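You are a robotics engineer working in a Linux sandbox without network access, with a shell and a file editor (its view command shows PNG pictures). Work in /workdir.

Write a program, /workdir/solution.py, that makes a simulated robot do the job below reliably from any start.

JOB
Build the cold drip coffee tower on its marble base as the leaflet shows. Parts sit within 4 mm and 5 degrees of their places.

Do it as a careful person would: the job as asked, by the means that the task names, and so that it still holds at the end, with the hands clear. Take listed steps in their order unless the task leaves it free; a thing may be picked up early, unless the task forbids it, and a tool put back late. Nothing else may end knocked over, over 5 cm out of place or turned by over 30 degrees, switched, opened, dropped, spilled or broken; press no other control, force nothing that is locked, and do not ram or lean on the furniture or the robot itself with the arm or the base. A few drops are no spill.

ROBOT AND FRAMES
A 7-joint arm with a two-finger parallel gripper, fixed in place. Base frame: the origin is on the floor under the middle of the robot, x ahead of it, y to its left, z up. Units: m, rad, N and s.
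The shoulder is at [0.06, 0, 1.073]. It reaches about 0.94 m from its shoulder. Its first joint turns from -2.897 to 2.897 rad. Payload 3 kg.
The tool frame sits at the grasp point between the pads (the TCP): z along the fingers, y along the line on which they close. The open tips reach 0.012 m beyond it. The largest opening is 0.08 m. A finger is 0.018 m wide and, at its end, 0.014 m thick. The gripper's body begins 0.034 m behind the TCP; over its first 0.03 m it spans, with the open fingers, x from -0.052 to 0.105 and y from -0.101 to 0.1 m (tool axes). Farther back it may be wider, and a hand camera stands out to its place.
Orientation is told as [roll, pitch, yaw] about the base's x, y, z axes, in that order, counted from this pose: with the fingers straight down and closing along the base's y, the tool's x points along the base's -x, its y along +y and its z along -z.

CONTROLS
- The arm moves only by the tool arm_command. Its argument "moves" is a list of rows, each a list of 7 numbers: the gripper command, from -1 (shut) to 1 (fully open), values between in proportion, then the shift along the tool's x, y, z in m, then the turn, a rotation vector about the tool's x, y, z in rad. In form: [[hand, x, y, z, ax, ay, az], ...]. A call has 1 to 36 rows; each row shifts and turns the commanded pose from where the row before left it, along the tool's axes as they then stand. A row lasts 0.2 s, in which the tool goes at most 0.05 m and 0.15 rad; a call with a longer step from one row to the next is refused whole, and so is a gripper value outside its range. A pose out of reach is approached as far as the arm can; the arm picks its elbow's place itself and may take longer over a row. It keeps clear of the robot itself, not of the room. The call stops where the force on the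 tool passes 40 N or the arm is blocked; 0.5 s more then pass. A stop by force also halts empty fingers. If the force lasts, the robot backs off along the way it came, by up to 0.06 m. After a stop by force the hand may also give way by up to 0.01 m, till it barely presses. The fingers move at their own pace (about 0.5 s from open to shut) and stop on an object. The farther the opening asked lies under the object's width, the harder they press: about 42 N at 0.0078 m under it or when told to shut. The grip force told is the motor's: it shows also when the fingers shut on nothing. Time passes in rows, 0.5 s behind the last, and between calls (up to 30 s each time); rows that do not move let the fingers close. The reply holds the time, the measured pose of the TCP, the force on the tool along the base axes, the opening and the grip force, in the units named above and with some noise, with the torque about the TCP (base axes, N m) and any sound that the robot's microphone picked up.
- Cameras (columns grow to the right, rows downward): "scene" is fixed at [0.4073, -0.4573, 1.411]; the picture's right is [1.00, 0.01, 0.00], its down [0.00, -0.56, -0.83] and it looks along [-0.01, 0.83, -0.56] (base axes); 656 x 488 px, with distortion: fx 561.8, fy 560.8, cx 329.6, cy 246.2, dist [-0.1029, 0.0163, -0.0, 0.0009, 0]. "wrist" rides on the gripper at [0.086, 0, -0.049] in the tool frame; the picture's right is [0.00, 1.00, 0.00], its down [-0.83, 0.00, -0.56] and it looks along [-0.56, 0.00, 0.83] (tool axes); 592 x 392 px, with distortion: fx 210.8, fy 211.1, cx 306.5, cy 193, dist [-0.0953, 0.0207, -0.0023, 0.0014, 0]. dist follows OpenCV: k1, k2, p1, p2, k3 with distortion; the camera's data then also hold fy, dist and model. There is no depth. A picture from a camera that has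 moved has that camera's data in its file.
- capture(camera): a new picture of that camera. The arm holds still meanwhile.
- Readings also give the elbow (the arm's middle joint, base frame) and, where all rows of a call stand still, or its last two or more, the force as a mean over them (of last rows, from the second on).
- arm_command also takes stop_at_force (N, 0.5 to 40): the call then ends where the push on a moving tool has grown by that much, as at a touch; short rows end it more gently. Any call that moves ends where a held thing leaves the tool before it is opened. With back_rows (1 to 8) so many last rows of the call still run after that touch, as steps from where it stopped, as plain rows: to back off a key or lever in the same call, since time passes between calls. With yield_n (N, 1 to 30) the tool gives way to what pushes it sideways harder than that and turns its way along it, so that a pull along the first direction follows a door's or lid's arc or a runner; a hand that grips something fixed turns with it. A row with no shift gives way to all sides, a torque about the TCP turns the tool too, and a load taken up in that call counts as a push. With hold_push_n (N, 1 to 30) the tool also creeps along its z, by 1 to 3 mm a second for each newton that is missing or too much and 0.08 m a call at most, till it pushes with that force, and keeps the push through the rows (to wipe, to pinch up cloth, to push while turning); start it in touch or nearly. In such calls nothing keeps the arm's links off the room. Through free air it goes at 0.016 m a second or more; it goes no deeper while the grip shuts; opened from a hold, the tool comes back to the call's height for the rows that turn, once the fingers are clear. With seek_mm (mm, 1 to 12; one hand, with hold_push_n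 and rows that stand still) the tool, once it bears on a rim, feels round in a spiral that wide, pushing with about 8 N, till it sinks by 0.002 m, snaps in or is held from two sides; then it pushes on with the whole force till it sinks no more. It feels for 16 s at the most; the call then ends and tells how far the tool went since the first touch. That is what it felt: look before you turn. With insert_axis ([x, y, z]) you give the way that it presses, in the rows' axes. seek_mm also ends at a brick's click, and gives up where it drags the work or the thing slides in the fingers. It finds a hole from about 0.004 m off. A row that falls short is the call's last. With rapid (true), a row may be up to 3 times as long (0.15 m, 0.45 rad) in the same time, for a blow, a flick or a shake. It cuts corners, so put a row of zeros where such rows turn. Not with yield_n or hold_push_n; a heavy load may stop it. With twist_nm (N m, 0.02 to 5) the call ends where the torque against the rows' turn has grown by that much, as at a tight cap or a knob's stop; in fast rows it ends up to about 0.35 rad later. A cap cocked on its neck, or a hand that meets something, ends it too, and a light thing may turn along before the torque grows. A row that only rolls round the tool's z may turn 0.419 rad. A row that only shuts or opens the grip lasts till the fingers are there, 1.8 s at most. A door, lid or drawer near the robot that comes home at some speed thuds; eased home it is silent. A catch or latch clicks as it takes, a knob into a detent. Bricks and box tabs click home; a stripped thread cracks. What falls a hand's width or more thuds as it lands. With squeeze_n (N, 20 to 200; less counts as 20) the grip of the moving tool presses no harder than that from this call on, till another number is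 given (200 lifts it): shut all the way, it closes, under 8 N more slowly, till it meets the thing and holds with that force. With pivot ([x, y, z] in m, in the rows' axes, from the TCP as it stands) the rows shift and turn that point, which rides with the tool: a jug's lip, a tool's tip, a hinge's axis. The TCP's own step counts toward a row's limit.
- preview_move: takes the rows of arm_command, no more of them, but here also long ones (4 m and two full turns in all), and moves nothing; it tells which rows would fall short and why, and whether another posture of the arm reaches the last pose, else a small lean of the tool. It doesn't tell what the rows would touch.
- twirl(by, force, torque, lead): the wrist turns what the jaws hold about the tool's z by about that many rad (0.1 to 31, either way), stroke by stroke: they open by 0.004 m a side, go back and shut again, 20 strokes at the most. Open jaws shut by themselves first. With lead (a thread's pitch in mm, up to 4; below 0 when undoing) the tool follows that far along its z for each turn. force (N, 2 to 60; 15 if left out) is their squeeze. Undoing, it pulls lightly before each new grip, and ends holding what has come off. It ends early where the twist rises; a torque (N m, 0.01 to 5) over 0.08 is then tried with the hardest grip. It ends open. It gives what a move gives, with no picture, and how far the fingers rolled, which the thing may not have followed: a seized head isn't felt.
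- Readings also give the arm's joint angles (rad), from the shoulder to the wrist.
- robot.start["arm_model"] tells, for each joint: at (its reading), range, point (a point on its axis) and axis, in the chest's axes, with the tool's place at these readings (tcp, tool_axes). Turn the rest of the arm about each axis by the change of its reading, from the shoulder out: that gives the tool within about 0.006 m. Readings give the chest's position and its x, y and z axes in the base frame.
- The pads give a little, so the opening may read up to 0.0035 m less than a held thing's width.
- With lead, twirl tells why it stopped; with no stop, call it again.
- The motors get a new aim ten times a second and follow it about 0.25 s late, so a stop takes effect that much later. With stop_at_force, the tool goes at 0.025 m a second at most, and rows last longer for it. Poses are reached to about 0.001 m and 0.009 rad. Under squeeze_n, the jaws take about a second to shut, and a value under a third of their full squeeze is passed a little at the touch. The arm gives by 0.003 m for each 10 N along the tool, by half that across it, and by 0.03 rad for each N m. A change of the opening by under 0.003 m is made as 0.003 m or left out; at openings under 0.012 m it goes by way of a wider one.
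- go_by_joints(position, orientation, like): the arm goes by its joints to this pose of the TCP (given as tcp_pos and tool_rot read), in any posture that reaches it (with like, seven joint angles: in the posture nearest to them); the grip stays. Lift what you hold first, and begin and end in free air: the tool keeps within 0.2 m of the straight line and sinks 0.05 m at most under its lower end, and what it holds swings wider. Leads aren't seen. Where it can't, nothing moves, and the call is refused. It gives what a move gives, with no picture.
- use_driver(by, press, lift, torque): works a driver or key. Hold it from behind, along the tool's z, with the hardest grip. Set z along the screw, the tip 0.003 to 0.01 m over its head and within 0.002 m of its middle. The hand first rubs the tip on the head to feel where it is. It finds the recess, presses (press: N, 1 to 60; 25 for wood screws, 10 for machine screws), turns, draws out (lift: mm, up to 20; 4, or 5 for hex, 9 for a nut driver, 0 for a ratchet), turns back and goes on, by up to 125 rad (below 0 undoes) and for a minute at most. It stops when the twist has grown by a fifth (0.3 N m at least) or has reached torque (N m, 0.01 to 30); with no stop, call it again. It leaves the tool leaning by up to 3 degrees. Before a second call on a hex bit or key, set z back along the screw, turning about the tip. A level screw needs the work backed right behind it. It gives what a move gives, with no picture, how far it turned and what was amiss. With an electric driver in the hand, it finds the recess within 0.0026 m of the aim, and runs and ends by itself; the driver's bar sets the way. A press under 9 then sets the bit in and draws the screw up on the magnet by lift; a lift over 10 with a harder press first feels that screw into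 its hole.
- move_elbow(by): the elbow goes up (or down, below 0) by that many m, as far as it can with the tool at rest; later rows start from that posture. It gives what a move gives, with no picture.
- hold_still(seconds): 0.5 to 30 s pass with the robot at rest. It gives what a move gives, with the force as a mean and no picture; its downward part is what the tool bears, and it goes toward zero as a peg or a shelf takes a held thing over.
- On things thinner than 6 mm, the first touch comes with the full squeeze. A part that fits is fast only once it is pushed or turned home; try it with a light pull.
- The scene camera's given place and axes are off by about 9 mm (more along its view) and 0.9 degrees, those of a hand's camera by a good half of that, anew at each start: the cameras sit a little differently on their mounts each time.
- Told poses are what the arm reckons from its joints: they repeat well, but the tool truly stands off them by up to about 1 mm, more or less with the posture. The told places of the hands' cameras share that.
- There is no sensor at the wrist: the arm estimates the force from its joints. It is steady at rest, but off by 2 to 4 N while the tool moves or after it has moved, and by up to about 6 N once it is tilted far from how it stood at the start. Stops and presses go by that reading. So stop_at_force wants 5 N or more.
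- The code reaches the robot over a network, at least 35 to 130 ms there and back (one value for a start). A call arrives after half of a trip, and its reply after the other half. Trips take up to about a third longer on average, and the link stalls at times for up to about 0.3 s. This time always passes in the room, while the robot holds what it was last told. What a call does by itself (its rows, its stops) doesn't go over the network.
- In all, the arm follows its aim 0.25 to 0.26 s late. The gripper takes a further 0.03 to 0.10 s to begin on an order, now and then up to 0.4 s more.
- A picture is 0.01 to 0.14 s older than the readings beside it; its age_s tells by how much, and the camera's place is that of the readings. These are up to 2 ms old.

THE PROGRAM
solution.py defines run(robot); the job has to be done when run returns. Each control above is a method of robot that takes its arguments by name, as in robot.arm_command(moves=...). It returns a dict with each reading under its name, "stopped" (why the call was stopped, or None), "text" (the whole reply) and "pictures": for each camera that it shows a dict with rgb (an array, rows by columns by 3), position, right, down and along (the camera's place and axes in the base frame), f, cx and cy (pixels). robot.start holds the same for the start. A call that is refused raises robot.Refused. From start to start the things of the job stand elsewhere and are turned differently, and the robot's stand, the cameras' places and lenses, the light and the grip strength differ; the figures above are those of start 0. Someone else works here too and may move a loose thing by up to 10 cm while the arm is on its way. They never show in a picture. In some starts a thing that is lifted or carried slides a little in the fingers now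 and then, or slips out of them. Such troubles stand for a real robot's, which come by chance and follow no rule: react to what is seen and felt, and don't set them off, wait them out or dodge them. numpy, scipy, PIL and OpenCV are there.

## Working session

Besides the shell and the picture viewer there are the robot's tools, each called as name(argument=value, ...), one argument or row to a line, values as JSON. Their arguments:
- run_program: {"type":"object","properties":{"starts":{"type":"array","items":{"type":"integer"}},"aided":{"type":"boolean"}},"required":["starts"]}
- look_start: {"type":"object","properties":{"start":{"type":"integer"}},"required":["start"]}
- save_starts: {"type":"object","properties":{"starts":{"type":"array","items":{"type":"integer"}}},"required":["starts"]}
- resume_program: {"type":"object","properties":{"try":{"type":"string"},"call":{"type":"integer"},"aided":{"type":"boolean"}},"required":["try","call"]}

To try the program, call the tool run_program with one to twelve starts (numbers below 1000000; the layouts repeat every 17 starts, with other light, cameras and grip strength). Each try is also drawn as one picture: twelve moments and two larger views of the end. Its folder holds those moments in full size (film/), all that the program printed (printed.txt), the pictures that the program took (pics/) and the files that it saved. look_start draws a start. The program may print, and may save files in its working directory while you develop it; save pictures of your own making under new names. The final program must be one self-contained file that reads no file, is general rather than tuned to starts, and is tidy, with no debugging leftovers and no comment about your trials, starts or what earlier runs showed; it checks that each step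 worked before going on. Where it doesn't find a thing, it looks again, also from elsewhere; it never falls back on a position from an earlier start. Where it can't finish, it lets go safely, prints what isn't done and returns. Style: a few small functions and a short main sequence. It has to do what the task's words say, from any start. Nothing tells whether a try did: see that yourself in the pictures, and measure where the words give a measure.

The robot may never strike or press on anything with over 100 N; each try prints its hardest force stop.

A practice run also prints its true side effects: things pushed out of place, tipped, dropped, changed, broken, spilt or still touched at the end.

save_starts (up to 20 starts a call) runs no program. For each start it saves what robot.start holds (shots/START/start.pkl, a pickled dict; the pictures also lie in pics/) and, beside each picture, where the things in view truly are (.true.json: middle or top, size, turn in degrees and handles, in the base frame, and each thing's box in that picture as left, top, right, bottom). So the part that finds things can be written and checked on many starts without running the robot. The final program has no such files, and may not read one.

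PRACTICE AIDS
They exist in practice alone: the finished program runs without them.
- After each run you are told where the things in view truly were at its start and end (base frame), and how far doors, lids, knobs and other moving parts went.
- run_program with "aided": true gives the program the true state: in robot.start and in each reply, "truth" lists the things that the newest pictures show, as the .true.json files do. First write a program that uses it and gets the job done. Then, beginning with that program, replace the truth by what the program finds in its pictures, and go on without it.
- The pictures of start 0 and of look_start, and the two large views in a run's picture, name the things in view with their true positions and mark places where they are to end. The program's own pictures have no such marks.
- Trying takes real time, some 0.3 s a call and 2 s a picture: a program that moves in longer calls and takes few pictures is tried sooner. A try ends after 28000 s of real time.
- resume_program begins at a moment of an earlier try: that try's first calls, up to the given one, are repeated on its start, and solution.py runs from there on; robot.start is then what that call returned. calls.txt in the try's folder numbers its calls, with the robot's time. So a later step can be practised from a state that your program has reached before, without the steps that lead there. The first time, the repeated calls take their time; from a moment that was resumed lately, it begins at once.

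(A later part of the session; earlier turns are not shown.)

View /workdir/tmp/p1.png

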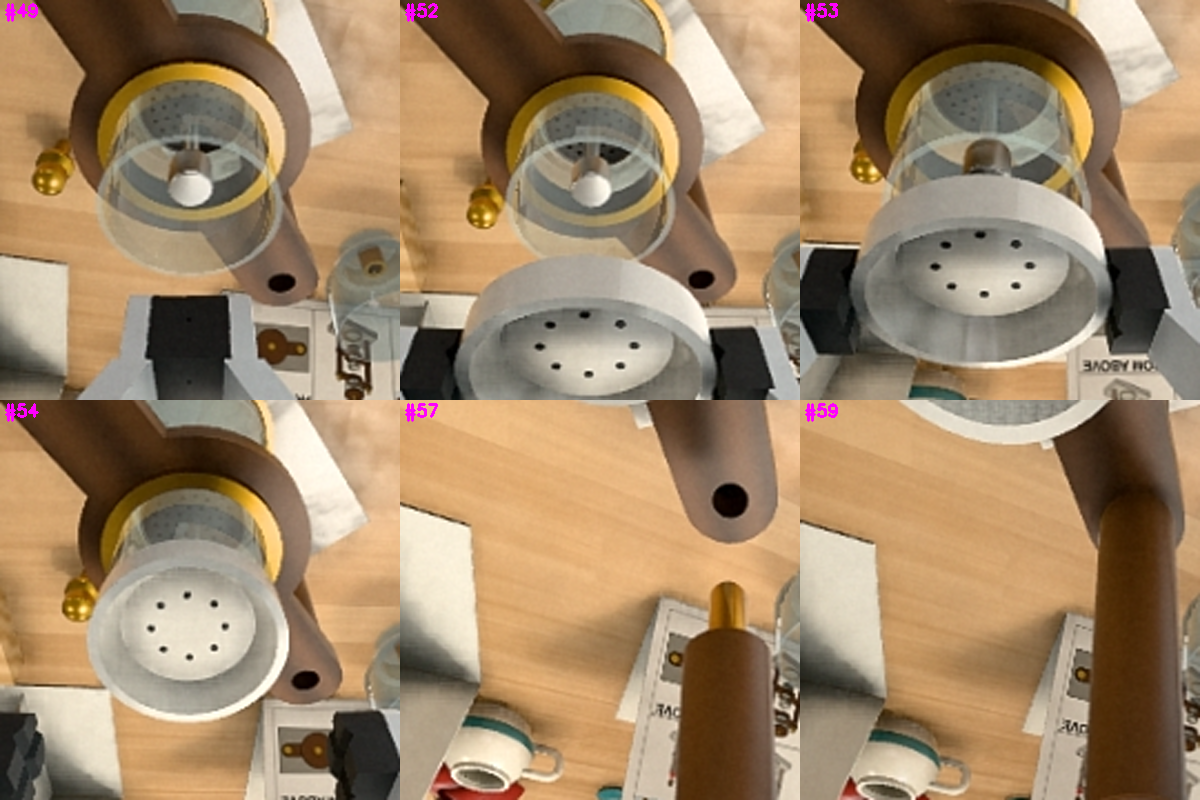

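View /workdir/runs/051_start238/film.png

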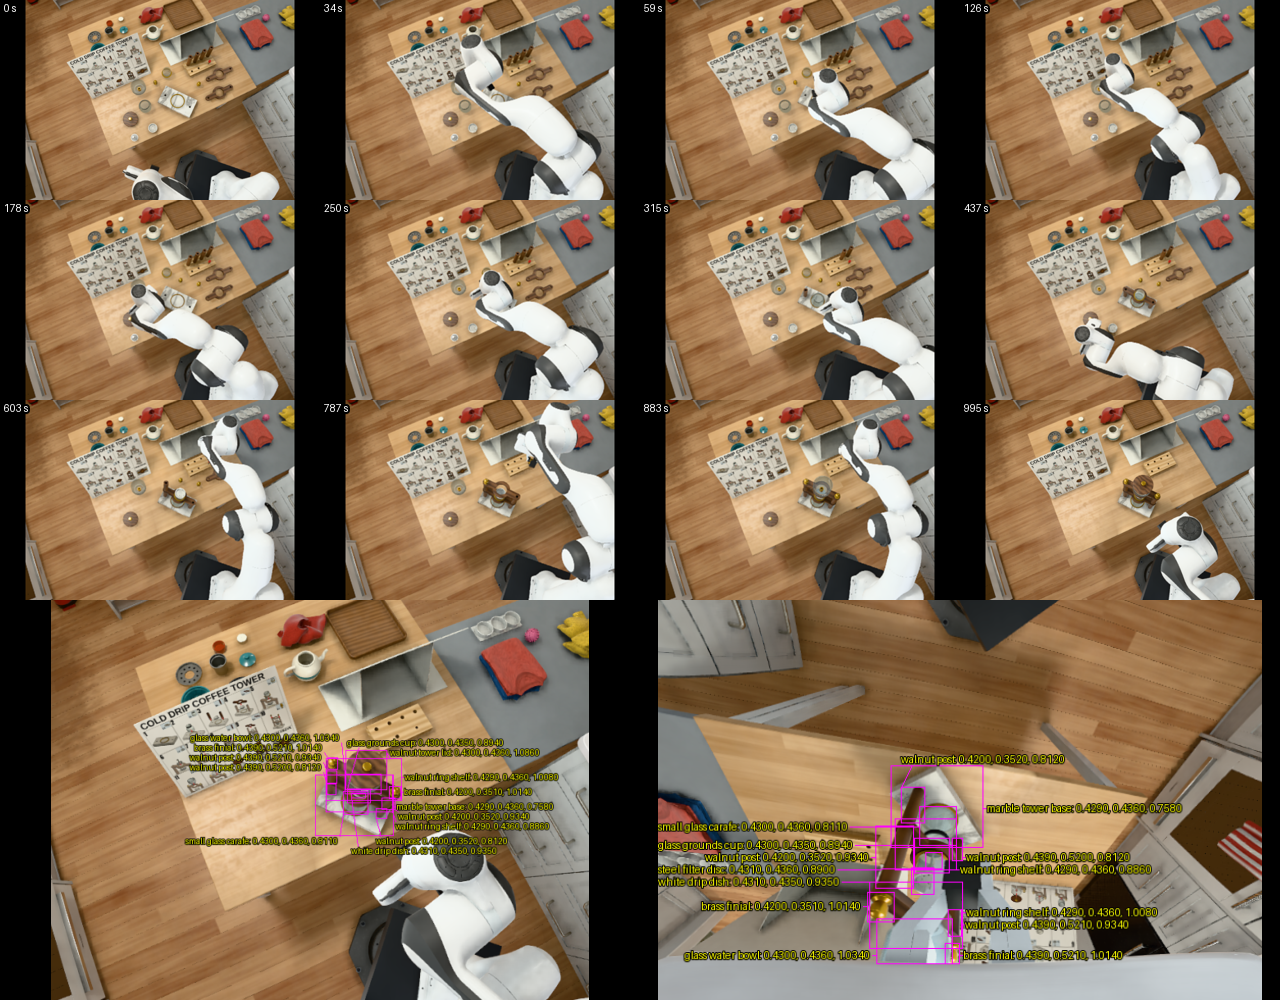

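```bash
cd /workdir; cat > solution.py <<'EOF'
def run(robot):
    r = robot.capture(camera="wrist")
    for t in r.get("truth", []):
        if any(k in t["name"] for k in ("dish", "cup", "filter", "shelf")):
            print(t)
    print(r["text"][:600])
EOF
cat dev/build.py; ls dev | head -80; cat dev/D.py 2>/dev/null | head -150
```

```text
import glob,sys,re
src=''.join(open(f).read() for f in sorted(glob.glob('/workdir/src/[a-z]_*.py')))
if sys.argv[1:]==['final']:
    src=''.join(l for l in src.splitlines(True) if not l.rstrip().endswith('#D'))
else:
    src=src.replace('\nMM = 0.001',"\nimport sys; sys.path.insert(0,'/workdir/dev')\nfrom dbg import D\nMM = 0.001",1)
open('/workdir/solution.py','w').write(src)
compile(src,'solution.py','exec'); print(len(src.splitlines()),'lines')
__pycache__
b1.py
b2.py
b3.py
ba.py
brief.sh
build.py
c1.py
c2.py
c3.py
c4.py
c5.py
c6.py
cal2.npy
collect.py
collect2.py
core.py
data.py
dbg.py
dropall.txt
drops.json
e1.py
edit.py
f0.py
f1.py
f10.py
f2.py
f3.py
f4.py
f5.py
f6.py
f7.py
f8.py
f9.py
g1.py
g2.py
g3.py
g4.py
g5.py
g6.py
g7.py
h1.py
h2.py
h3.py
h4.py
h5.py
h6.py
h7.py
h8.py
hand1.py
k1.py
lib.py
lint.py
m1.pkl
m1.py
m2.py
mer.py
mounts.pkl
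n0.py
n1.py
n2.py
n3.py
n4.py
o1.py
o2.py
o3.py
off.py
p1.py
p10.py
p11.py
p12.py
p13.py
p14.py
p15.py
p16.py
p17.py
p18.py
p19.py
p2.py
p20.py
```

resume_program(
  try="051_start238",
  call=403,
  aided=true,
)

```text
start 238: the program ran to its end; ended at 532 s after 1 calls; force stops 1, the hardest at 40 N; side effects: none; picture: runs/052_start238/film.png
truly, at the start (base frame, m): marble tower base middle [0.429, 0.436, 0.758], turned 84.0 degrees; walnut post middle [0.692, 0.449, 0.81], turned -44.0 degrees; walnut post middle [0.728, 0.414, 0.81], turned -44.0 degrees; walnut post middle [0.764, 0.38, 0.81], turned -44.0 degrees; walnut post middle [0.8, 0.345, 0.81], turned -44.0 degrees; walnut ring shelf middle [0.711, 0.231, 0.746], turned -44.0 degrees; brass finial middle [0.497, 0.609, 0.766], turned -15.0 degrees; walnut ring shelf middle [0.583, 0.196, 0.746], turned -44.0 degrees; brass finial middle [0.583, 0.343, 0.766], turned 32.0 degrees; small glass carafe middle [0.329, 0.614, 0.781], turned 41.0 degrees; glass grounds cup middle [0.582, 0.562, 0.776], turned -130.0 degrees; steel filter disc middle [0.126, 0.609, 0.768], turned 71.0 degrees; white drip dish middle [0.22, 0.523, 0.749], turned 168.0 degrees; glass water bowl middle [0.423, 0.693, 0.782], turned -37.0 degrees; red valve needle middle [0.745, 0.324, 0.775], turned -44.0 degrees; walnut tower lid middle [0.224, 0.674, 0.756], turned -40.0 degrees
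truly, at the end (base frame, m): marble tower base middle [0.429, 0.436, 0.758], turned 84.0 degrees; walnut post middle [0.439, 0.52, 0.812], turned 3.0 degrees; walnut post middle [0.42, 0.352, 0.812], turned 4.0 degrees; walnut post middle [0.764, 0.38, 0.81], turned -44.0 degrees; walnut post middle [0.8, 0.345, 0.81], turned -44.0 degrees; walnut ring shelf middle [0.711, 0.231, 0.746], turned -44.0 degrees; brass finial middle [0.567, 0.461, 0.766], turned -106.0 degrees; walnut ring shelf middle [0.429, 0.437, 0.886], turned 83.0 degrees; brass finial middle [0.583, 0.343, 0.766], turned 32.0 degrees; small glass carafe middle [0.43, 0.436, 0.811], turned 25.0 degrees; glass grounds cup middle [0.43, 0.436, 0.894], turned -130.0 degrees; steel filter disc middle [0.431, 0.437, 0.891], turned 17.0 degrees; white drip dish middle [0.431, 0.437, 0.936], turned 138.0 degrees; glass water bowl middle [0.423, 0.693, 0.782], turned -37.0 degrees; red valve needle middle [0.745, 0.324, 0.775], turned -44.0 degrees; walnut tower lid middle [0.224, 0.674, 0.756], turned -40.0 degrees
{'name': 'walnut ring shelf', 'centre': [0.711, 0.231, 0.746], 'size': [0.204, 0.086, 0.012], 'yaw': -44.0, 'tilt': 0, 'foot_top_z': [0.74, 0.752]}
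{'name': 'walnut ring shelf', 'centre': [0.429, 0.437, 0.886], 'size': [0.204, 0.086, 0.012], 'yaw': 83.0, 'tilt': 0, 'foot_top_z': [0.88, 0.892]}
{'name': 'glass grounds cup', 'centre': [0.43, 0.436, 0.894], 'size': [0.065, 0.065, 0.072], 'yaw': -130.0, 'tilt': 0, 'foot_top_z': [0.858, 0.93]}
{'name': 'steel filter disc', 'centre': [0.431, 0.437, 0.891], 'size': [0.045, 0.045, 0.057], 'yaw': 17.0, 'tilt': 0, 'foot_top_z': [0.862, 0.919]}
{'name': 'white drip dish', 'centre': [0.431, 0.437, 0.936], 'size': [0.056, 0.056, 0.018], 'yaw': 138.0, 'tilt': 7, 'foot_top_z': [0.922, 0.949]}
taken
```

```bash
cd /workdir; cp solution.py tmp/probe1.py; python3 dev/build.py final; cmp solution.py tmp/solution_v10.py && echo same; cat dev/dbg.py; cat dev/show.sh; ls runs | tail -3
```

```text
1420 lines
same
import numpy as np,pickle,time
NAME={'filter':'disc'}
def fmt(x):
    if isinstance(x,(float,np.floating)): return f'{x:.3g}' if abs(x)<100 else f'{x:.0f}'
    if isinstance(x,np.ndarray): return '['+' '.join(f'{v:.2f}' if abs(v)<10 else f'{v:.1f}' for v in x.ravel())+']'
    if isinstance(x,(list,tuple)): return '('+' '.join(map(fmt,x))+')'
    return str(x)
class Proxy:
    def __init__(s,r,d): s._r=r; s._d=d; s.start=r.start; s.Refused=r.Refused; d.calls.append(('start',{},r.start)); d.truth=r.start.get('truth',[])
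    def __getattr__(s,n):
        f=getattr(s._r,n)
        def g(**k):
            r=f(**k); s._d.calls.append((n,k,r))
            if n=='capture': s._d.truth=r.get('truth',[])
            if r.get('heard'): s._d.log('HEARD',r['heard'])
            return r
        return g
class Dbg:
    def __init__(s): s.calls=[]; s.truth=[]; s.lines=[]; s.notes=[]; s.echo=False; s.store=True; s.hook=None
    def wrap(s,r): s.calls=[]; s.lines=[]; return Proxy(r,s)
    def log(s,*a):
        l=f'{len(s.calls)-1} '+' '.join(map(fmt,a)); s.lines.append(l)
        if s.echo: print(l,flush=True)
    def err(s,p,tool=None):
        T=p.pose(tool); n=NAME.get(p.shape.name,p.shape.name); h=.036 if n=='base' else p.shape.height
        c=T[:3,3]+T[:3,2]*h/2
        L=[t for t in s.truth if t['name'].split()[-1]==n]
        if not L: return '-'
        t=min(L,key=lambda t:np.linalg.norm(c-t['centre']))
        e=(c-t['centre'])*1000; o='<'+' '.join(f'{v:.1f}' for v in e)
        if n in('base','shelf'): o+=f" y{(np.degrees(np.arctan2(T[1,0],T[0,0]))-t['yaw']+90)%180-90:.1f}"
        if t['tilt']: o+=f" T{t['tilt']}"
        return o+'>'
    def change(s,A,B):
        d=np.linalg.inv(A)@B
        return 'd'+fmt((B[:3,3]-A[:3,3])*1000)+f' tilt {np.degrees(np.arccos(min(1,d[2,2]))):.1f}'
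    def step(s,arm,pose,tip):
        t=np.r_[np.zeros(3) if tip is None else tip,1]
        s.log('    .',(arm.pose@t-pose@t)[:3]*1000,arm.trim[:2]*1000,arm.force,f'z={pose[2,3]:.4f}')
    def drop(s,bench,g):
        """practice only: let the held part fall once"""
        import json,os
        arm=bench.arm; name=arm.load.shape.name
        if not hasattr(s,'todo') or s.owner is not bench:
            s.owner=bench; s.todo=json.load(open('/workdir/dev/drops.json')) if os.path.exists('/workdir/dev/drops.json') else {}
            s.rng=np.random.default_rng(int(abs(arm.robot.start['tcp_pos'][0])*1e5))
        if name not in s.todo: return
        if s.todo[name]=='fall':
            key=(name,len(bench.tower)); s.done=getattr(s,'done',set())
            if (id(bench),key) in s.done or g['STEPS'][len(bench.tower)-1].shape.name!=name: return
            s.done.add((id(bench),key)); load=arm.load; h=s.rng.uniform(.08,.19); s.log('DROP',name,h); s.force(bench,g,name)
            arm.move([g['raised'](arm.aim,h)]); arm.load=None; arm.hand=min(load.rule.opening/40-.8,1)
            arm.move([g['raised'](arm.aim,.05)],rest=5); arm.load=load; arm.grip(0); return
        tip=s.todo.pop(name); load=arm.load; UP=g['UP']; best=None
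        spots=[T[:3,3] for T in g['roomiest'](bench.spots,bench.scene,load.shape)]; spots.sort(key=lambda p:abs(g['coordinates'](g['frame'](p))[0]-.58))
        for z in np.arange(.79,.95,.01):
            for p in spots[:3]:
                for turn in s.rng.uniform(-2.2,3.5,8):
                    r,az=g['coordinates'](g['frame'](p))[:2]; U=g['from_coordinates'](r,az,z,turn,-tip); q=g['posture'](U)
                    low=g['out_of'](U@load.T,load.shape.edges[:,:3])[:,2].min()
                    if best is None and ((g['LIMITS'][:,0]<q)&(q<g['LIMITS'][:,1])).all() and low>.745 and np.linalg.norm(g['tool_at'](q)-U)<.01 and g['clearance'](U,.07,bench.scene,load)>.005: best=U
        s.log('DROP',name,best is not None and best[2,3])
        if best is not None: bench.view_from(best)
        arm.load=None; arm.grip(g['GRIPS'][load.shape].opening*.001); arm.move([g['raised'](arm.aim,.08)],rest=8); arm.load=load; arm.grip(0)
    def drop_at_seat(s,bench,h):
        arm=bench.arm; key=f'seat{len(bench.tower)}'
        if s.todo.get(key)!=h or (id(bench),key) in s.__dict__.setdefault('done',set()): return
        s.done.add((id(bench),key)); load=arm.load; s.log('DROP at seat',load.shape.name,h)
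        arm.load=None; arm.grip(load.rule.release*.001); arm.rise(.03); arm.load=load; arm.grip(0); raise RuntimeError('still held')
    def force(s,bench,g,name):
        if not s.todo.get('force'): return
        g.setdefault('_fg',g['fallen_grips']); g.setdefault('_tend',g['tend']); n=len(bench.tried); inv=np.linalg.inv
        want={('finial',11):52,('finial',12):11,('bowl',13):54}.get((name,len(bench.tower)))
        def fg(part):
            for T in g['_fg'](part):
                if len(bench.tried)>n or part not in bench.loose or g['Part'](part.shape,inv(T)@part.T,True).rule.width==want: yield T
        def tend(b,part):
            if want==11 and len(b.tried)==n and part.shape.name=='finial':
                spots=[T[:3,3] for T in g['roomiest'](b.spots,[p for p in b.scene if p is not part],part.shape)][:2]
                q=g['move'](b,part,[g['resting'](part.shape,p,y,np.pi) for p in spots for y in np.arange(6)*np.pi/3])
                if q is not part: b.loose.remove(q); s.log('DROP inverted'); raise g['Trouble']('inverted')
                b.tried.append(np.eye(4))
            g['_tend'](b,part)
        g['fallen_grips'],g['tend']=fg,tend
    def save(s):
        if s.store:
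            open('log.txt','w').write('\n'.join(s.lines)+'\n'); pickle.dump(s.calls,open('calls.pkl','wb'))
D=Dbg()
#!/bin/bash
# show.sh run from to : log without step lines
awk -v a=$2 -v b=$3 '$1>=a && $1<=b' /workdir/runs/$1/log.txt | grep -vE '^[0-9]+ +(\.|touch|under|tower 0|rooms|spot)|as much as was' | cut -c1-170
051_start237
051_start238
052_start238
```

```bash
cd /workdir; cat src/b_vision.py
```

```text
# ---------------------------------------------------------------- seeing

FULL = 248                          # a colour channel above this is washed out
WOOD = np.array([1.5, 1.3, 1.0])    # the proportions of red, green and blue in light wood


def sample(image, uv):
    return cv2.remap(image, uv.astype(np.float32), None, cv2.INTER_LINEAR)


class View:
    """A wrist picture and the tool's pose and opening when it was taken."""

    def __init__(self, picture, tool, opening, mount):
        self.lens, self.tool = {k: picture[k] for k in ("f", "fy", "cx", "cy", "dist")}, tool
        self.mount = mount      # shared by all views, so that calibrating it corrects them all
        smooth = cv2.GaussianBlur(picture["rgb"].astype(np.float32), (0, 0), 0.5)
        self.rgb = np.rint(smooth).astype(np.uint8)
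        self.channels = (cv2.erode(smooth, np.ones((3, 3))) < FULL).sum(-1, np.uint8)
        gain = 3 / np.maximum(self.channels, 1)[..., None]      # edges show only in channels that are not washed out
        self.gx, self.gy = (np.rint(gain * cv2.Scharr(smooth, -1, *d)).astype(np.int16) for d in ((1, 0), (0, 1)))
        self.open = np.zeros_like(self.channels)
        self.open[3:int(picture["cy"] + 0.78 * picture["fy"]), 3:-3] = 255
        for low, high in hand_boxes(opening)[:6]:
            corners = self.project(out_of(tool, np.array(list(product(*zip(low - MM, high + MM))))))
            cv2.fillConvexPoly(self.open, cv2.convexHull(np.rint(corners).astype(np.int32)), 0)

    @property
    def camera(self):
        return self.tool @ self.mount

    def project(self, P):
        Q = into(self.camera, P)
        x, y = (np.clip(Q[..., i] / np.maximum(Q[..., 2], 1e-4), -2.5, 2.5) for i in (0, 1))
        k1, k2, p1, p2, k3 = self.lens["dist"]
        r = x * x + y * y
        scale = 1 + r * (k1 + r * (k2 + r * k3))
        u = x * scale + 2 * p1 * x * y + p2 * (r + 2 * x * x)
        v = y * scale + 2 * p2 * x * y + p1 * (r + 2 * y * y)
        return np.stack([self.lens["f"] * u + self.lens["cx"], self.lens["fy"] * v + self.lens["cy"]], -1)

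    def shows(self, uv):
        return sample(self.open, uv.reshape(len(uv), -1, 2)).reshape(uv.shape[:-1]) > 252

    def pixels(self, P):
        uv = self.project(P)
        return sample(self.rgb, uv)[self.shows(uv)]

    def colours(self, wood):
        """How far (0 to 255) each pixel has each of the kit's colours, judged against the table's."""
        red, light, blue = np.moveaxis(np.log((self.rgb + 10.0) / (wood + 10)), -1, 0)
        full_red, full_green, white = np.moveaxis(self.rgb > FULL, -1, 0)       # truly brighter than they read
        light = np.where(full_green & ~white & (blue < 0.2), np.maximum(light, blue), light)
        red, blue = red - light, blue - light
        red = np.where(full_red, np.maximum(red, -np.maximum(blue, 0)), red)

        def ramp(value, none, full):
            return np.clip((value - none) / (full - none), 0, 1)
        brass = ramp(blue, -0.12, -0.45) * ramp(red, 0.22, 0.14) * ramp(light, -0.9, -0.6)
        maps = {"pale": ramp(red, -0.05, -0.12) * ramp(blue, 0.04, 0.13) * ramp(light, -1.3, -0.9),
                "dark": ramp(light, -0.15, -0.4) * ramp(red, -0.08, -0.02) * ramp(red, 0.6, 0.4) * (1 - brass),
                "walnut": ramp(light, -0.25, -0.45) * ramp(light, -1.7, -1.4) * ramp(red, 0.07, 0.16) * (1 - brass),
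                "black": ramp(light, -0.4, -1.0) * ramp(red, 0.12, 0.04),
                "wood": ramp(abs(red), 0.1, 0.06) * ramp(abs(blue), 0.16, 0.1) * ramp(light, -0.5, -0.3),
                "red": ramp(red, 0.4, 0.7), "brass": brass}
        return {colour: np.rint(255 * share).astype(np.uint8) for colour, share in maps.items()}


def hidden(P, view, scene):
    """Which points lie behind an opaque part, as the camera sees them."""
    ray = view.camera[:3, 3] - P
    along = np.minimum(np.geomspace(1.5 * MM, 0.3, 36) / norm(ray, axis=1, keepdims=True), 1)
    Q = P[:, None] + ray[:, None] * along[..., None]
    low, high = Q.min((0, 1)), Q.max((0, 1))
    behind = np.zeros(len(P), bool)
    for part in scene:
        T = part.pose(view.tool)
        size = part.shape.blocks.sum(1).max() + part.shape.height * np.sin(tilt(T))
        if part.shape.opaque and norm((T[:3, 3] - np.clip(T[:3, 3], low, high))[:2]) < size:
            behind |= part.shape.contains(into(T, Q)).any(1)
    return behind


def scan(part, pivot, view, scene, offsets):
    """Edge strength across the part's visible outline, and the outline's shift (px) per
    unit of twist of the part about the pivot and of the camera."""
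    T, camera = part.pose(view.tool), view.camera
    outline = part.shape.outline(into(T, camera[:3, 3]))
    P, tangent = out_of(T, outline[:, :3]), outline[:, 3:] @ T[:3, :3].T
    uv = view.project(P)
    seen = view.shows(uv) & (sample(view.channels, uv[None])[0] > 0)
    if seen.any():
        seen[seen] = ~hidden(P[seen], view, {part, *scene})
    if not seen.any():
        return np.zeros((0, len(offsets))), np.zeros((0, 12))
    P, tangent, uv = P[seen], tangent[seen], uv[seen]
    slope = np.stack([view.project(P + d) - uv for d in np.eye(3) * 1e-5], -1) / 1e-5
    along = unit(np.einsum("nij,nj->ni", slope, tangent))
    across = along[:, ::-1] * [1, -1]
    at = uv[:, None] + offsets[:, None] * across[:, None]
    gx, gy = (cv2.remap(g, at.astype(np.float32), None, cv2.INTER_CUBIC) / 32 for g in (view.gx, view.gy))
    edge, skew = (norm(gx * d[:, :1, None] + gy * d[:, 1:, None], axis=2) for d in (across, along))
    pull = np.einsum("ni,nij->nj", across, slope)
    by_part, by_camera = (np.c_[pull @ F[:3, :3], np.cross(P - F[:3, 3], pull) @ F[:3, :3]] for F in (pivot, camera))
    return np.sqrt(np.maximum(edge ** 2 - 2 * skew ** 2, 0)) * view.shows(at), np.c_[by_part, -by_camera]


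def scan_all(group, views, scene, span):
    """A group of parts moves as one: about the TCP if it is held, else about its first part's middle."""
    offsets = np.arange(-2 * span, 2 * span + 1) / 2
    scans = [scan(part, view.tool if part.held else frame(group[0].middle), view, scene, offsets)
             for part in group for view in views]
    return offsets, *map(np.vstack, zip(*scans))


def nudge(group, d):
    pivot = np.eye(4) if group[0].held else frame(group[0].middle)
    for part in group:
        part.T = pivot @ twist(d) @ inv(pivot) @ part.T


def saturate(edge):
    return edge ** 2 / (edge ** 2 + 36)


def nearest_edges(offsets, edge, width):
    """For each outline point the offset and strength of the best edge within about width."""
    left, mid, right = edge[:, :-2], edge[:, 1:-1], edge[:, 2:]
    peak = (mid > left) & (mid >= right)
    place = offsets[1:-1] + peak * 0.25 * (right - left) / np.maximum(2 * mid - left - right, 1e-6)
    strength = peak * saturate(mid) * np.sqrt(mid / (mid.max(1, keepdims=True) + 1e-6))
    best = np.arange(len(edge)), (strength * np.exp(-0.5 * (place / width) ** 2)).argmax(1)
    return place[best], strength[best]


def snap(group, views, scene, sigma):
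    """Moves the group, by a few sigma at most, to where its outline meets the most edges."""
    J = scan_all(group, views, scene, 1)[2][:, :6]
    if len(J) < 12:
        return
    span = int(np.clip(3 * norm(J * sigma, axis=1).max(), 4, 45))
    _, edge, J = scan_all(group, views, scene, span)
    noise = np.r_[np.zeros((1, 6)), np.random.default_rng(0).uniform(-2.5, 2.5, (900, 6))] * sigma
    best = np.zeros(6)
    for scale in (1, 0.3, 0.1):
        blurred = gaussian_filter1d(saturate(edge), 1 + scale * span / 8, axis=1)
        trial = best + scale * noise
        column = np.clip(np.rint(2 * (trial @ J[:, :6].T + span)).astype(int), 0, 4 * span)
        merit = blurred[np.arange(len(J)), column].mean(1) - 0.003 * norm(trial / (sigma + 1e-9), axis=1) ** 2
        best = trial[merit.argmax()]
    nudge(group, best)


def refine(group, views, scene, sigma, camera_sigma=(0,) * 6, widths=(1.5, 1, 0.7)):
    """Least-squares fit of the outline to the edges; sigma says how far each of the six
    freedoms may stray. Returns the share of the outline that then lies on edges."""
    sigma, total = np.r_[sigma, camera_sigma], np.zeros(12)
    for width in widths:
        offsets, edge, J = scan_all(group, views, scene, int(2 * width + 1.7))
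        if len(J) < 12:
            return np.nan
        miss, strength = nearest_edges(offsets, edge, width)
        J, step = J * sigma, np.zeros(12)
        for _ in range(5):
            near = 1 / (1 + ((miss - J @ step) / (0.6 * width)) ** 2)
            weighted = J.T * strength * near * min(1, 60 * len(views) / len(J))
            step = np.linalg.solve(weighted @ J + np.eye(12), weighted @ miss - total)
        total += step
        nudge(group, (step * sigma)[:6])
        views[0].mount[:] = views[0].mount @ twist((step * sigma)[6:])
    return np.mean(strength * near)


def leeway(shift, lift, tip=0.0, turn=0.0):
    return np.array([shift * MM, shift * MM, lift * MM, tip, tip, turn])


def measure(group, views, scene, sigma):
    snap(group, views, scene, sigma)
    return refine(group, views, scene, sigma)


def refit(part, poses, views, scene, sigma):
    """Fits the part from each of these poses, and keeps the first fit unless another is clearly better."""
    trials = [replace(part, T=T) for T in poses]
    supports = np.nan_to_num([refine([trial], views, scene, sigma, widths=(2.5, 1.5, 1, 0.7)) for trial in trials])
    best = np.argmax(supports - 0.04 * (np.arange(len(trials)) > 0))
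    part.T = trials[best].T
    return supports[best]


def swivels(part):
    """The part's pose and, unless it is round, some that are turned about its axis."""
    angles = sorted(np.arange(-10, 11) * 0.02, key=abs) if part.shape.profile is None else [0]
    return [part.T @ upright((0, 0, 0), angle) for angle in angles]


def support_in(view, group, scene):
    """The share of the group's outline that lies on edges in one view; nan if it is out of sight."""
    return refine(group, [view], scene, np.zeros(6), widths=[0.7])


def evidence(group, views, scene):
    """Measures the group in the nearest views. Returns its support, which two of them must share."""
    views = sorted(views, key=lambda view: apart(view.camera, group[0].T))[:5]
    overall = measure(group, views, scene, leeway(4, 1, 0, 0.1 if group[0].fallen else 0.04))
    singles = np.nan_to_num([support_in(view, group, scene) for view in views])
    return min(np.nan_to_num(overall), np.sort(singles)[-2])


class Map:
    """The views' colours, projected onto level planes over the table."""
    STEP = 3 * MM

    def __init__(self, views, centre, size, table):
        self.views, self.layers = views, {}
        reach = self.STEP * np.arange(-int(size / self.STEP), int(size / self.STEP) + 1)
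        self.cells = np.stack(np.meshgrid(centre[0] + reach, centre[1] + reach, 0, indexing="ij"), -1)[:, :, 0]
        wood = np.median(np.vstack([view.pixels(table) for view in views]), 0)
        wood = np.where(wood > FULL, np.maximum(wood, wood[2] * WOOD), wood)
        self.colours = [view.colours(wood) for view in views]

    def layer(self, colour, z):
        if z not in self.layers:
            P = self.cells + UP * (TABLE + z)
            sums, count = dict.fromkeys(self.colours[0], 0), 0.2
            for view, colours in zip(self.views, self.colours):
                uv, ray = view.project(P), view.camera[:3, 3] - P
                weight = view.shows(uv) * (ray[..., 2] / norm(ray, axis=-1)) ** 3
                sums, count = {c: sums[c] + weight * sample(colours[c], uv) for c in sums}, count + weight
            self.layers[z] = {c: np.rint(sums[c] / count).astype(np.uint8) for c in sums}
        return self.layers[z][colour] / np.float32(255)

    def likeness(self, shape, yaw):
        total = 0
        for colour, weight, points in shape.paint:
            cell = np.rint(out_of(upright((0, 0, 0), yaw), points)[:, :2] / self.STEP).astype(int)
            half = abs(cell).max()
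            kernel = np.zeros((2 * half + 1, 2 * half + 1), np.float32)
            np.add.at(kernel, tuple((cell + half).T), weight / len(cell))
            total = total + cv2.filter2D(self.layer(colour, round(points[:, 2].mean() / 0.006) * 0.006), -1, kernel)
        return total / sum(max(weight, 0) for _, weight, _ in shape.paint)

    def guesses(self, shape, count, yaws=np.arange(0, np.pi, 0.07)):
        """The places whose colours are most like the shape's, each with its likeness."""
        best = turn = 0
        for yaw in yaws if shape.profile is None else [0.0]:
            likeness = self.likeness(shape, yaw)
            best, turn = np.maximum(likeness, best), np.where(likeness > best, yaw, turn)
        if shape in KIT:        # it has to be on the table
            best *= np.clip(cv2.blur(self.layer("wood", 0), (61, 61)) / 0.25, 0, 1)
        peak = (best == maximum_filter(best, int(shape.blocks[0, 1:].sum() / self.STEP) + 5)) & (best > 0.12)
        cells = sorted(zip(*np.nonzero(peak)), key=lambda cell: -best[cell])[:count]
        return [(best[c], Part(shape, upright(self.cells[c] + UP * TABLE, turn[c]))) for c in cells]

    def fallen_guesses(self, shape, tip):
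        """Likewise for the shape lying at this tilt: its colour must fill its lengthwise section and end there."""
        T, paint = frame(-UP * TABLE) @ resting(shape, (0, 0), 0, tip), []
        colours = {POST: ["brass"] + ["walnut"] * 4, FINIAL: ["brass"] * 4, NEEDLE: ["red"] * 4}.get(shape, ["pale"] * 4)
        for colour, z in zip(colours, np.array_split(np.arange(MM, shape.height, 2 * MM)[:, None], len(colours))):
            inside, beside = shape.radius(z) * np.linspace(-0.8, 0.8, 9), shape.radius(z) + [5 * MM, 9 * MM]
            plain = shape is NEEDLE and z.mean() < GRIPS[NEEDLE].tips * MM      # only its knob is red
            paint += [(colour, weight, out_of(T, np.dstack([0 * y, y, z + 0 * y]).reshape(-1, 3)))
                      for weight, y in ((-0.5 if plain else 1, inside), (-1, np.c_[beside, -beside]))]
        section, yaws = replace(shape, profile=None, paint=paint), np.radians(range(0, 360, 6 if shape is POST else 15))
        return [(likeness, Part(shape, resting(shape, spot.T[:3, 3], yaw, tip)))
                for yaw in yaws for likeness, spot in self.guesses(section, 20, [yaw])]

    def bare(self, P):
        """Whether the table top was seen at these places."""
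        return sample(self.layer("wood", 0), (P - self.cells[0, 0])[..., 1::-1] / self.STEP) > 0.2


def find(chart, wanted, known, fallen):
    """Looks for the wanted shapes on the chart, apart from the known parts; if asked, also for fallen ones."""
    def vacant(part, others):
        return all(other.gap(part.middle) > part.shape.blocks[0, 2] / 2 for other in others)

    found = []
    for shape in dict.fromkeys(wanted):
        lying = [guess for tip in TILTS.get(shape, []) * fallen for guess in chart.fallen_guesses(shape, tip)]
        lying = sorted((guess for guess in lying if vacant(guess[1], known)), key=lambda guess: -guess[0])
        standing = chart.guesses(shape, 3 * KIT.count(shape) + 3)
        if fallen and shape is FINIAL:      # it can also come to stand on its head
            standing += [(likeness, Part(shape, resting(shape, part.middle, 0, np.pi))) for likeness, part in standing]
        for likeness, part in standing + lying[:60]:
            least = max(0.2, 0.11 / likeness) if part.fallen else 0.25
            if vacant(part, known) and (support := evidence([part], chart.views, known)) > least:
                found.append((support * likeness, part))
    parts, wanted = [], list(wanted)
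    for _, part in sorted(found, key=lambda item: -item[0]):
        if part.shape in wanted and vacant(part, parts):
            wanted.remove(part.shape)
            parts.append(part)
    return parts


def rack_under(posts):
    """The rack, from its row of posts; its y axis points away from the robot."""
    feet = np.array([post.T[:3, 3] for post in posts])
    middle = feet.mean(0)
    back = np.cross(UP, np.linalg.svd((feet - middle) * [1, 1, 0])[2][0])
    back *= np.sign(back @ (middle - SHOULDER))
    return Part(RACK, upright([*(middle - 27 * MM * back)[:2], TABLE], heading(back) - np.pi / 2))


def card(T):
    """A leaflet's stand: a board that leans back over its foot plate, on two props."""
    return [Part(PLATE, T), Part(BOARD, T @ twist([0, -0.092, 0.002, -0.52, 0, 0])),
            Part(PROPS, T @ twist([0, 0.054, -0.008, 0.28, 0, 0])), Part(OVERHANG, T @ frame([0, 0.051, 0]))]


def find_cards(chart, rack, parts):
    """The leaflets' stands behind the rack, each facing the way that fits the pictures."""
    found = []
    for _, plate in chart.guesses(PLATE, 8, heading(rack.T[:, 0]) + np.arange(-0.2, 0.2, 0.015)):
        measure([plate], chart.views, parts, leeway(8, 1, turn=0.02))
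        for way in (card(plate.T), card(plate.T @ upright((0, 0, 0), np.pi))):
            support = refine(way[1:2], chart.views, parts, leeway(2, 2), widths=(4, 3, 2, 1, 0.7))
            if support > 0.3:
                found.append((support, way))
    cards = []
    for support, way in sorted(found, key=lambda item: -item[0]):
        if all(apart(way[0].T, other.T) > 0.3 for other in cards):
            cards += way
            D.log("card", support, np.r_[way[0].T[:2, 3] * 1000, np.degrees(heading(way[0].T[:, 0]))])  #D
    return cards


def bare_spots(chart, parts):
    """Places between the parts where there is nothing on the table, and those that the parts will leave."""
    spots = np.array([[*(a.T + b.T)[:2, 3] / 2, TABLE] for a, b in combinations(parts, 2)])
    return np.r_[spots[chart.bare(spots[:, None] + patch(0, 20, 0)).all(1)], [[*p.T[:2, 3], TABLE] for p in parts]]
```

```bash
cd /workdir; python3 dev/build.py; cat dev/drops.json; cat dev/off.py | head -60; cat runs/051_start238/pics/$(ls runs/051_start238/pics | grep wrist.json | sed -n 54p)
```

```text
1455 lines
{}
import sys,pickle,glob,time,json
sys.path.insert(0,'/workdir/dev')
import numpy as np
from dbg import D
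np.set_printoptions(precision=4,suppress=True,linewidth=200)
import os
for f in sorted(glob.glob(os.environ.get('SRC','/workdir/src')+'/[a-z]_*.py')): exec(compile(open(f).read(),f,'exec'))
from data import survey_run,truth
from core import sheet
CAMERA=np.array([.086,0,-.049])
NAMES={'base':BASE,'post':POST,'shelf':SHELF,'finial':FINIAL,'carafe':CARAFE,'cup':CUP,'disc':FILTER,'dish':DISH,'bowl':BOWL,'needle':NEEDLE,'lid':LID,'block':RACK}
RM=Rotation.from_matrix(np.array([[0,1,0],[-.827,0,-.5622],[-.5622,0,.827]]).T).as_matrix()
def mkviews(shots,opening=None):
    mount=frame(CAMERA,RM); out=[]
    for t,r in shots:
        p=r['pictures']['wrist']; R=Rotation.from_matrix(np.c_[p['right'],p['down'],p['along']]).as_matrix()
        tool=frame(np.array(p['position'])+[0,0,.0017],R)@inv(frame(CAMERA,RM))
        w=r['state']['gripper_width'] if 'state' in r else (opening or 0.08)
        v=View(p,tool,w,mount); v.raw=p['rgb']; v.tag=t; out.append(v)
    return out
def tparts(things): return [Part(NAMES[t['name'].split()[-1]],upright([*t['centre'][:2],t['foot_top_z'][0]],np.radians(t['yaw']))) for t in things if t['name'].split()[-1] in NAMES]
def true_parts(i): return tparts([t for L in truth(i%17).values() for t in L])
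def overlay(part,view,scene=(),k=4,pad=15,gamma=1):
    T=part.pose(view.tool); E=part.shape.outline(into(T,view.camera[:3,3])); P=out_of(T,E[:,:3]); uv=view.project(P)
    ok=view.shows(uv)&~hidden(P,view,{part,*scene}); h,w=view.raw.shape[:2]
    lo=np.clip(uv.min(0)-pad,0,[w-20,h-20]).astype(int); hi=np.maximum((uv.max(0)+pad).astype(int),lo+20)
    im=cv2.resize(np.ascontiguousarray(view.raw[lo[1]:hi[1],lo[0]:hi[0],::-1]),None,fx=k,fy=k,interpolation=cv2.INTER_CUBIC)
    im=(255*(im/255.)**gamma).astype(np.uint8)
    for p in ((uv-lo+.5)*k-.5)[ok]: cv2.circle(im,(int(p[0]*16),int(p[1]*16)),16,(255,0,255),-1,cv2.LINE_AA,4)
    return im
def load_run(name,nmax=999):
    import os
    d=glob.glob(f'/workdir/runs/{name}')+glob.glob(f'/workdir/runs/{name}_*'); d=d[0]; C=pickle.load(open(d+'/calls.pkl','rb'))
    class R: start=C[0][2]
    job=Bench(R); arm=job.arm; job.dir=d
    def views(n=999):
        V={}
        for i,(nm,k,r) in enumerate(C[1:],1):
            if nm=='capture' and 'wrist' in r['pictures']:
                if len(V)>=n: break
                v=View(r['pictures']['wrist'],arm.pose,arm.opening,arm.mount); v.raw=r['pictures']['wrist']['rgb']; v.truth=r.get('truth',[]); v.i=i; V[i]=v
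            elif 'tcp_pos' in r: arm.read(r)
        return V
    if os.path.exists(d+'/mount.npy'): arm.mount[:]=np.load(d+'/mount.npy')
    else:
        L=list(views(15).values()); base=job.chart(L[:9]).guesses(BASE,1)[0][1]
        refine([base],L[:15],[],leeway(10,5,0,.1),[.005]*3+[.012]*3,(8,8,5,3,2,1,.7,.7)); np.save(d+'/mount.npy',arm.mount)
    return job,views(nmax),C
def near(view,shape,p=None):
    P=[q for q in tparts(view.truth) if q.shape is shape]
    return min(P,key=lambda q:norm(q.T[:3,3]+UP*shape.height/2-(view.tool[:3,3] if p is None else p)))
def episodes(name):
    """(shape, pick views, grip tool pose, held views, placed view) from the log"""
    job,V,C=load_run(name); d=job.dir; out=[]; byname={s.name:s for s in KIT}
    for l in open(d+'/log.txt'):
        w=l.split()
        if len(w)<2 or not w[0].isdigit(): continue
        i=int(w[0])
        if w[1]=='STEP': out.append(dict(shape=byname[w[3]],seen=[],held=[],placed=[],grip=None,n=int(w[2])))
        elif w[1] in('seen','held','placed') and out and i in V and V[i] not in out[-1][w[1]]: out[-1][w[1]].append(V[i])
{"position": [0.3718, 0.3731, 1.0061], "right": [-0.7328, 0.6805, -0.0028], "down": [0.563, 0.6085, 0.5591], "along": [0.3822, 0.4082, -0.829], "f": 210.8, "cx": 306.5, "cy": 193.0, "fy": 211.1, "dist": [-0.0953, 0.0207, -0.0023, 0.0014, 0], "model": "radial", "age_s": 0.024}
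```

run_program(
  starts=[238,228],
  aided=true,
)

```text
start 238: the program ran to its end; ended at 676 s after 490 calls; force stops 0; side effects: none; picture: runs/053_start238/film.png
truly, at the start (base frame, m): marble tower base middle [0.429, 0.436, 0.758], turned 84.0 degrees; walnut post middle [0.692, 0.449, 0.81], turned -44.0 degrees; walnut post middle [0.728, 0.414, 0.81], turned -44.0 degrees; walnut post middle [0.764, 0.38, 0.81], turned -44.0 degrees; walnut post middle [0.8, 0.345, 0.81], turned -44.0 degrees; walnut ring shelf middle [0.711, 0.231, 0.746], turned -44.0 degrees; brass finial middle [0.497, 0.609, 0.766], turned -15.0 degrees; walnut ring shelf middle [0.583, 0.196, 0.746], turned -44.0 degrees; brass finial middle [0.583, 0.343, 0.766], turned 32.0 degrees; small glass carafe middle [0.329, 0.614, 0.781], turned 41.0 degrees; glass grounds cup middle [0.582, 0.562, 0.776], turned -130.0 degrees; steel filter disc middle [0.126, 0.609, 0.768], turned 71.0 degrees; white drip dish middle [0.22, 0.523, 0.749], turned 168.0 degrees; glass water bowl middle [0.423, 0.693, 0.782], turned -37.0 degrees; red valve needle middle [0.745, 0.324, 0.775], turned -44.0 degrees; walnut tower lid middle [0.224, 0.674, 0.756], turned -40.0 degrees
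truly, at the end (base frame, m): marble tower base middle [0.429, 0.436, 0.758], turned 84.0 degrees; walnut post middle [0.439, 0.52, 0.812], turned -1.0 degrees; walnut post middle [0.42, 0.351, 0.812], turned 1.0 degrees; walnut post middle [0.764, 0.38, 0.81], turned -44.0 degrees; walnut post middle [0.8, 0.345, 0.81], turned -44.0 degrees; walnut ring shelf middle [0.711, 0.231, 0.746], turned -44.0 degrees; brass finial middle [0.567, 0.462, 0.766], turned -105.0 degrees; walnut ring shelf middle [0.432, 0.44, 0.886], turned 83.0 degrees; brass finial middle [0.583, 0.343, 0.766], turned 32.0 degrees; small glass carafe middle [0.43, 0.436, 0.811], turned 42.0 degrees; glass grounds cup middle [0.432, 0.44, 0.894], turned -139.0 degrees; steel filter disc middle [0.432, 0.441, 0.89], turned 16.0 degrees; white drip dish middle [0.22, 0.523, 0.749], turned 168.0 degrees; glass water bowl middle [0.423, 0.693, 0.782], turned -37.0 degrees; red valve needle middle [0.745, 0.324, 0.775], turned -44.0 degrees; walnut tower lid middle [0.224, 0.674, 0.756], turned -40.0 degrees
Not done, because the filter sits askew: filter, dish, post, post, shelf, finial, finial, bowl, needle, lid

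start 228: the program ran to its end; ended at 1104 s after 783 calls; force stops 0; side effects: none; picture: runs/053_start228/film.png
truly, at the start (base frame, m): marble tower base middle [0.247, 0.559, 0.758], turned -43.0 degrees; walnut post middle [0.484, 0.456, 0.81], turned -47.0 degrees; walnut post middle [0.518, 0.42, 0.81], turned -47.0 degrees; walnut post middle [0.553, 0.383, 0.81], turned -47.0 degrees; walnut post middle [0.587, 0.347, 0.81], turned -47.0 degrees; walnut ring shelf middle [0.481, 0.248, 0.746], turned -50.0 degrees; brass finial middle [0.343, 0.597, 0.766], turned -47.0 degrees; walnut ring shelf middle [0.306, 0.268, 0.746], turned -40.0 degrees; brass finial middle [0.311, 0.403, 0.766], turned 166.0 degrees; small glass carafe middle [0.146, 0.696, 0.781], turned -135.0 degrees; glass grounds cup middle [-0.076, 0.701, 0.776], turned 2.0 degrees; steel filter disc middle [0.006, 0.651, 0.768], turned 74.0 degrees; white drip dish middle [0.07, 0.554, 0.749], turned -140.0 degrees; glass water bowl middle [0.024, 0.828, 0.782], turned 152.0 degrees; red valve needle middle [0.53, 0.328, 0.775], turned -47.0 degrees; walnut tower lid middle [0.135, 0.407, 0.756], turned 171.0 degrees
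truly, at the end (base frame, m): marble tower base middle [0.247, 0.559, 0.758], turned -43.0 degrees; walnut post middle [0.31, 0.5, 0.934], turned -34.0 degrees; walnut post middle [0.185, 0.617, 0.934], turned -48.0 degrees; walnut post middle [0.31, 0.501, 0.812], turned -47.0 degrees; walnut post middle [0.185, 0.617, 0.812], turned -106.0 degrees; walnut ring shelf middle [0.248, 0.558, 1.008], turned -43.0 degrees; brass finial middle [0.185, 0.617, 1.014], turned -32.0 degrees; walnut ring shelf middle [0.247, 0.558, 0.886], turned -43.0 degrees; brass finial middle [0.31, 0.5, 1.014], turned 166.0 degrees; small glass carafe middle [0.247, 0.559, 0.811], turned -150.0 degrees; glass grounds cup middle [0.248, 0.558, 0.894], turned -29.0 degrees; steel filter disc middle [0.248, 0.558, 0.89], turned 60.0 degrees; white drip dish middle [0.248, 0.558, 0.932], turned -155.0 degrees; glass water bowl middle [0.248, 0.559, 1.034], turned -179.0 degrees; red valve needle middle [0.248, 0.559, 1.031], turned -2.0 degrees; walnut tower lid middle [0.248, 0.559, 1.086], turned 157.0 degrees
```

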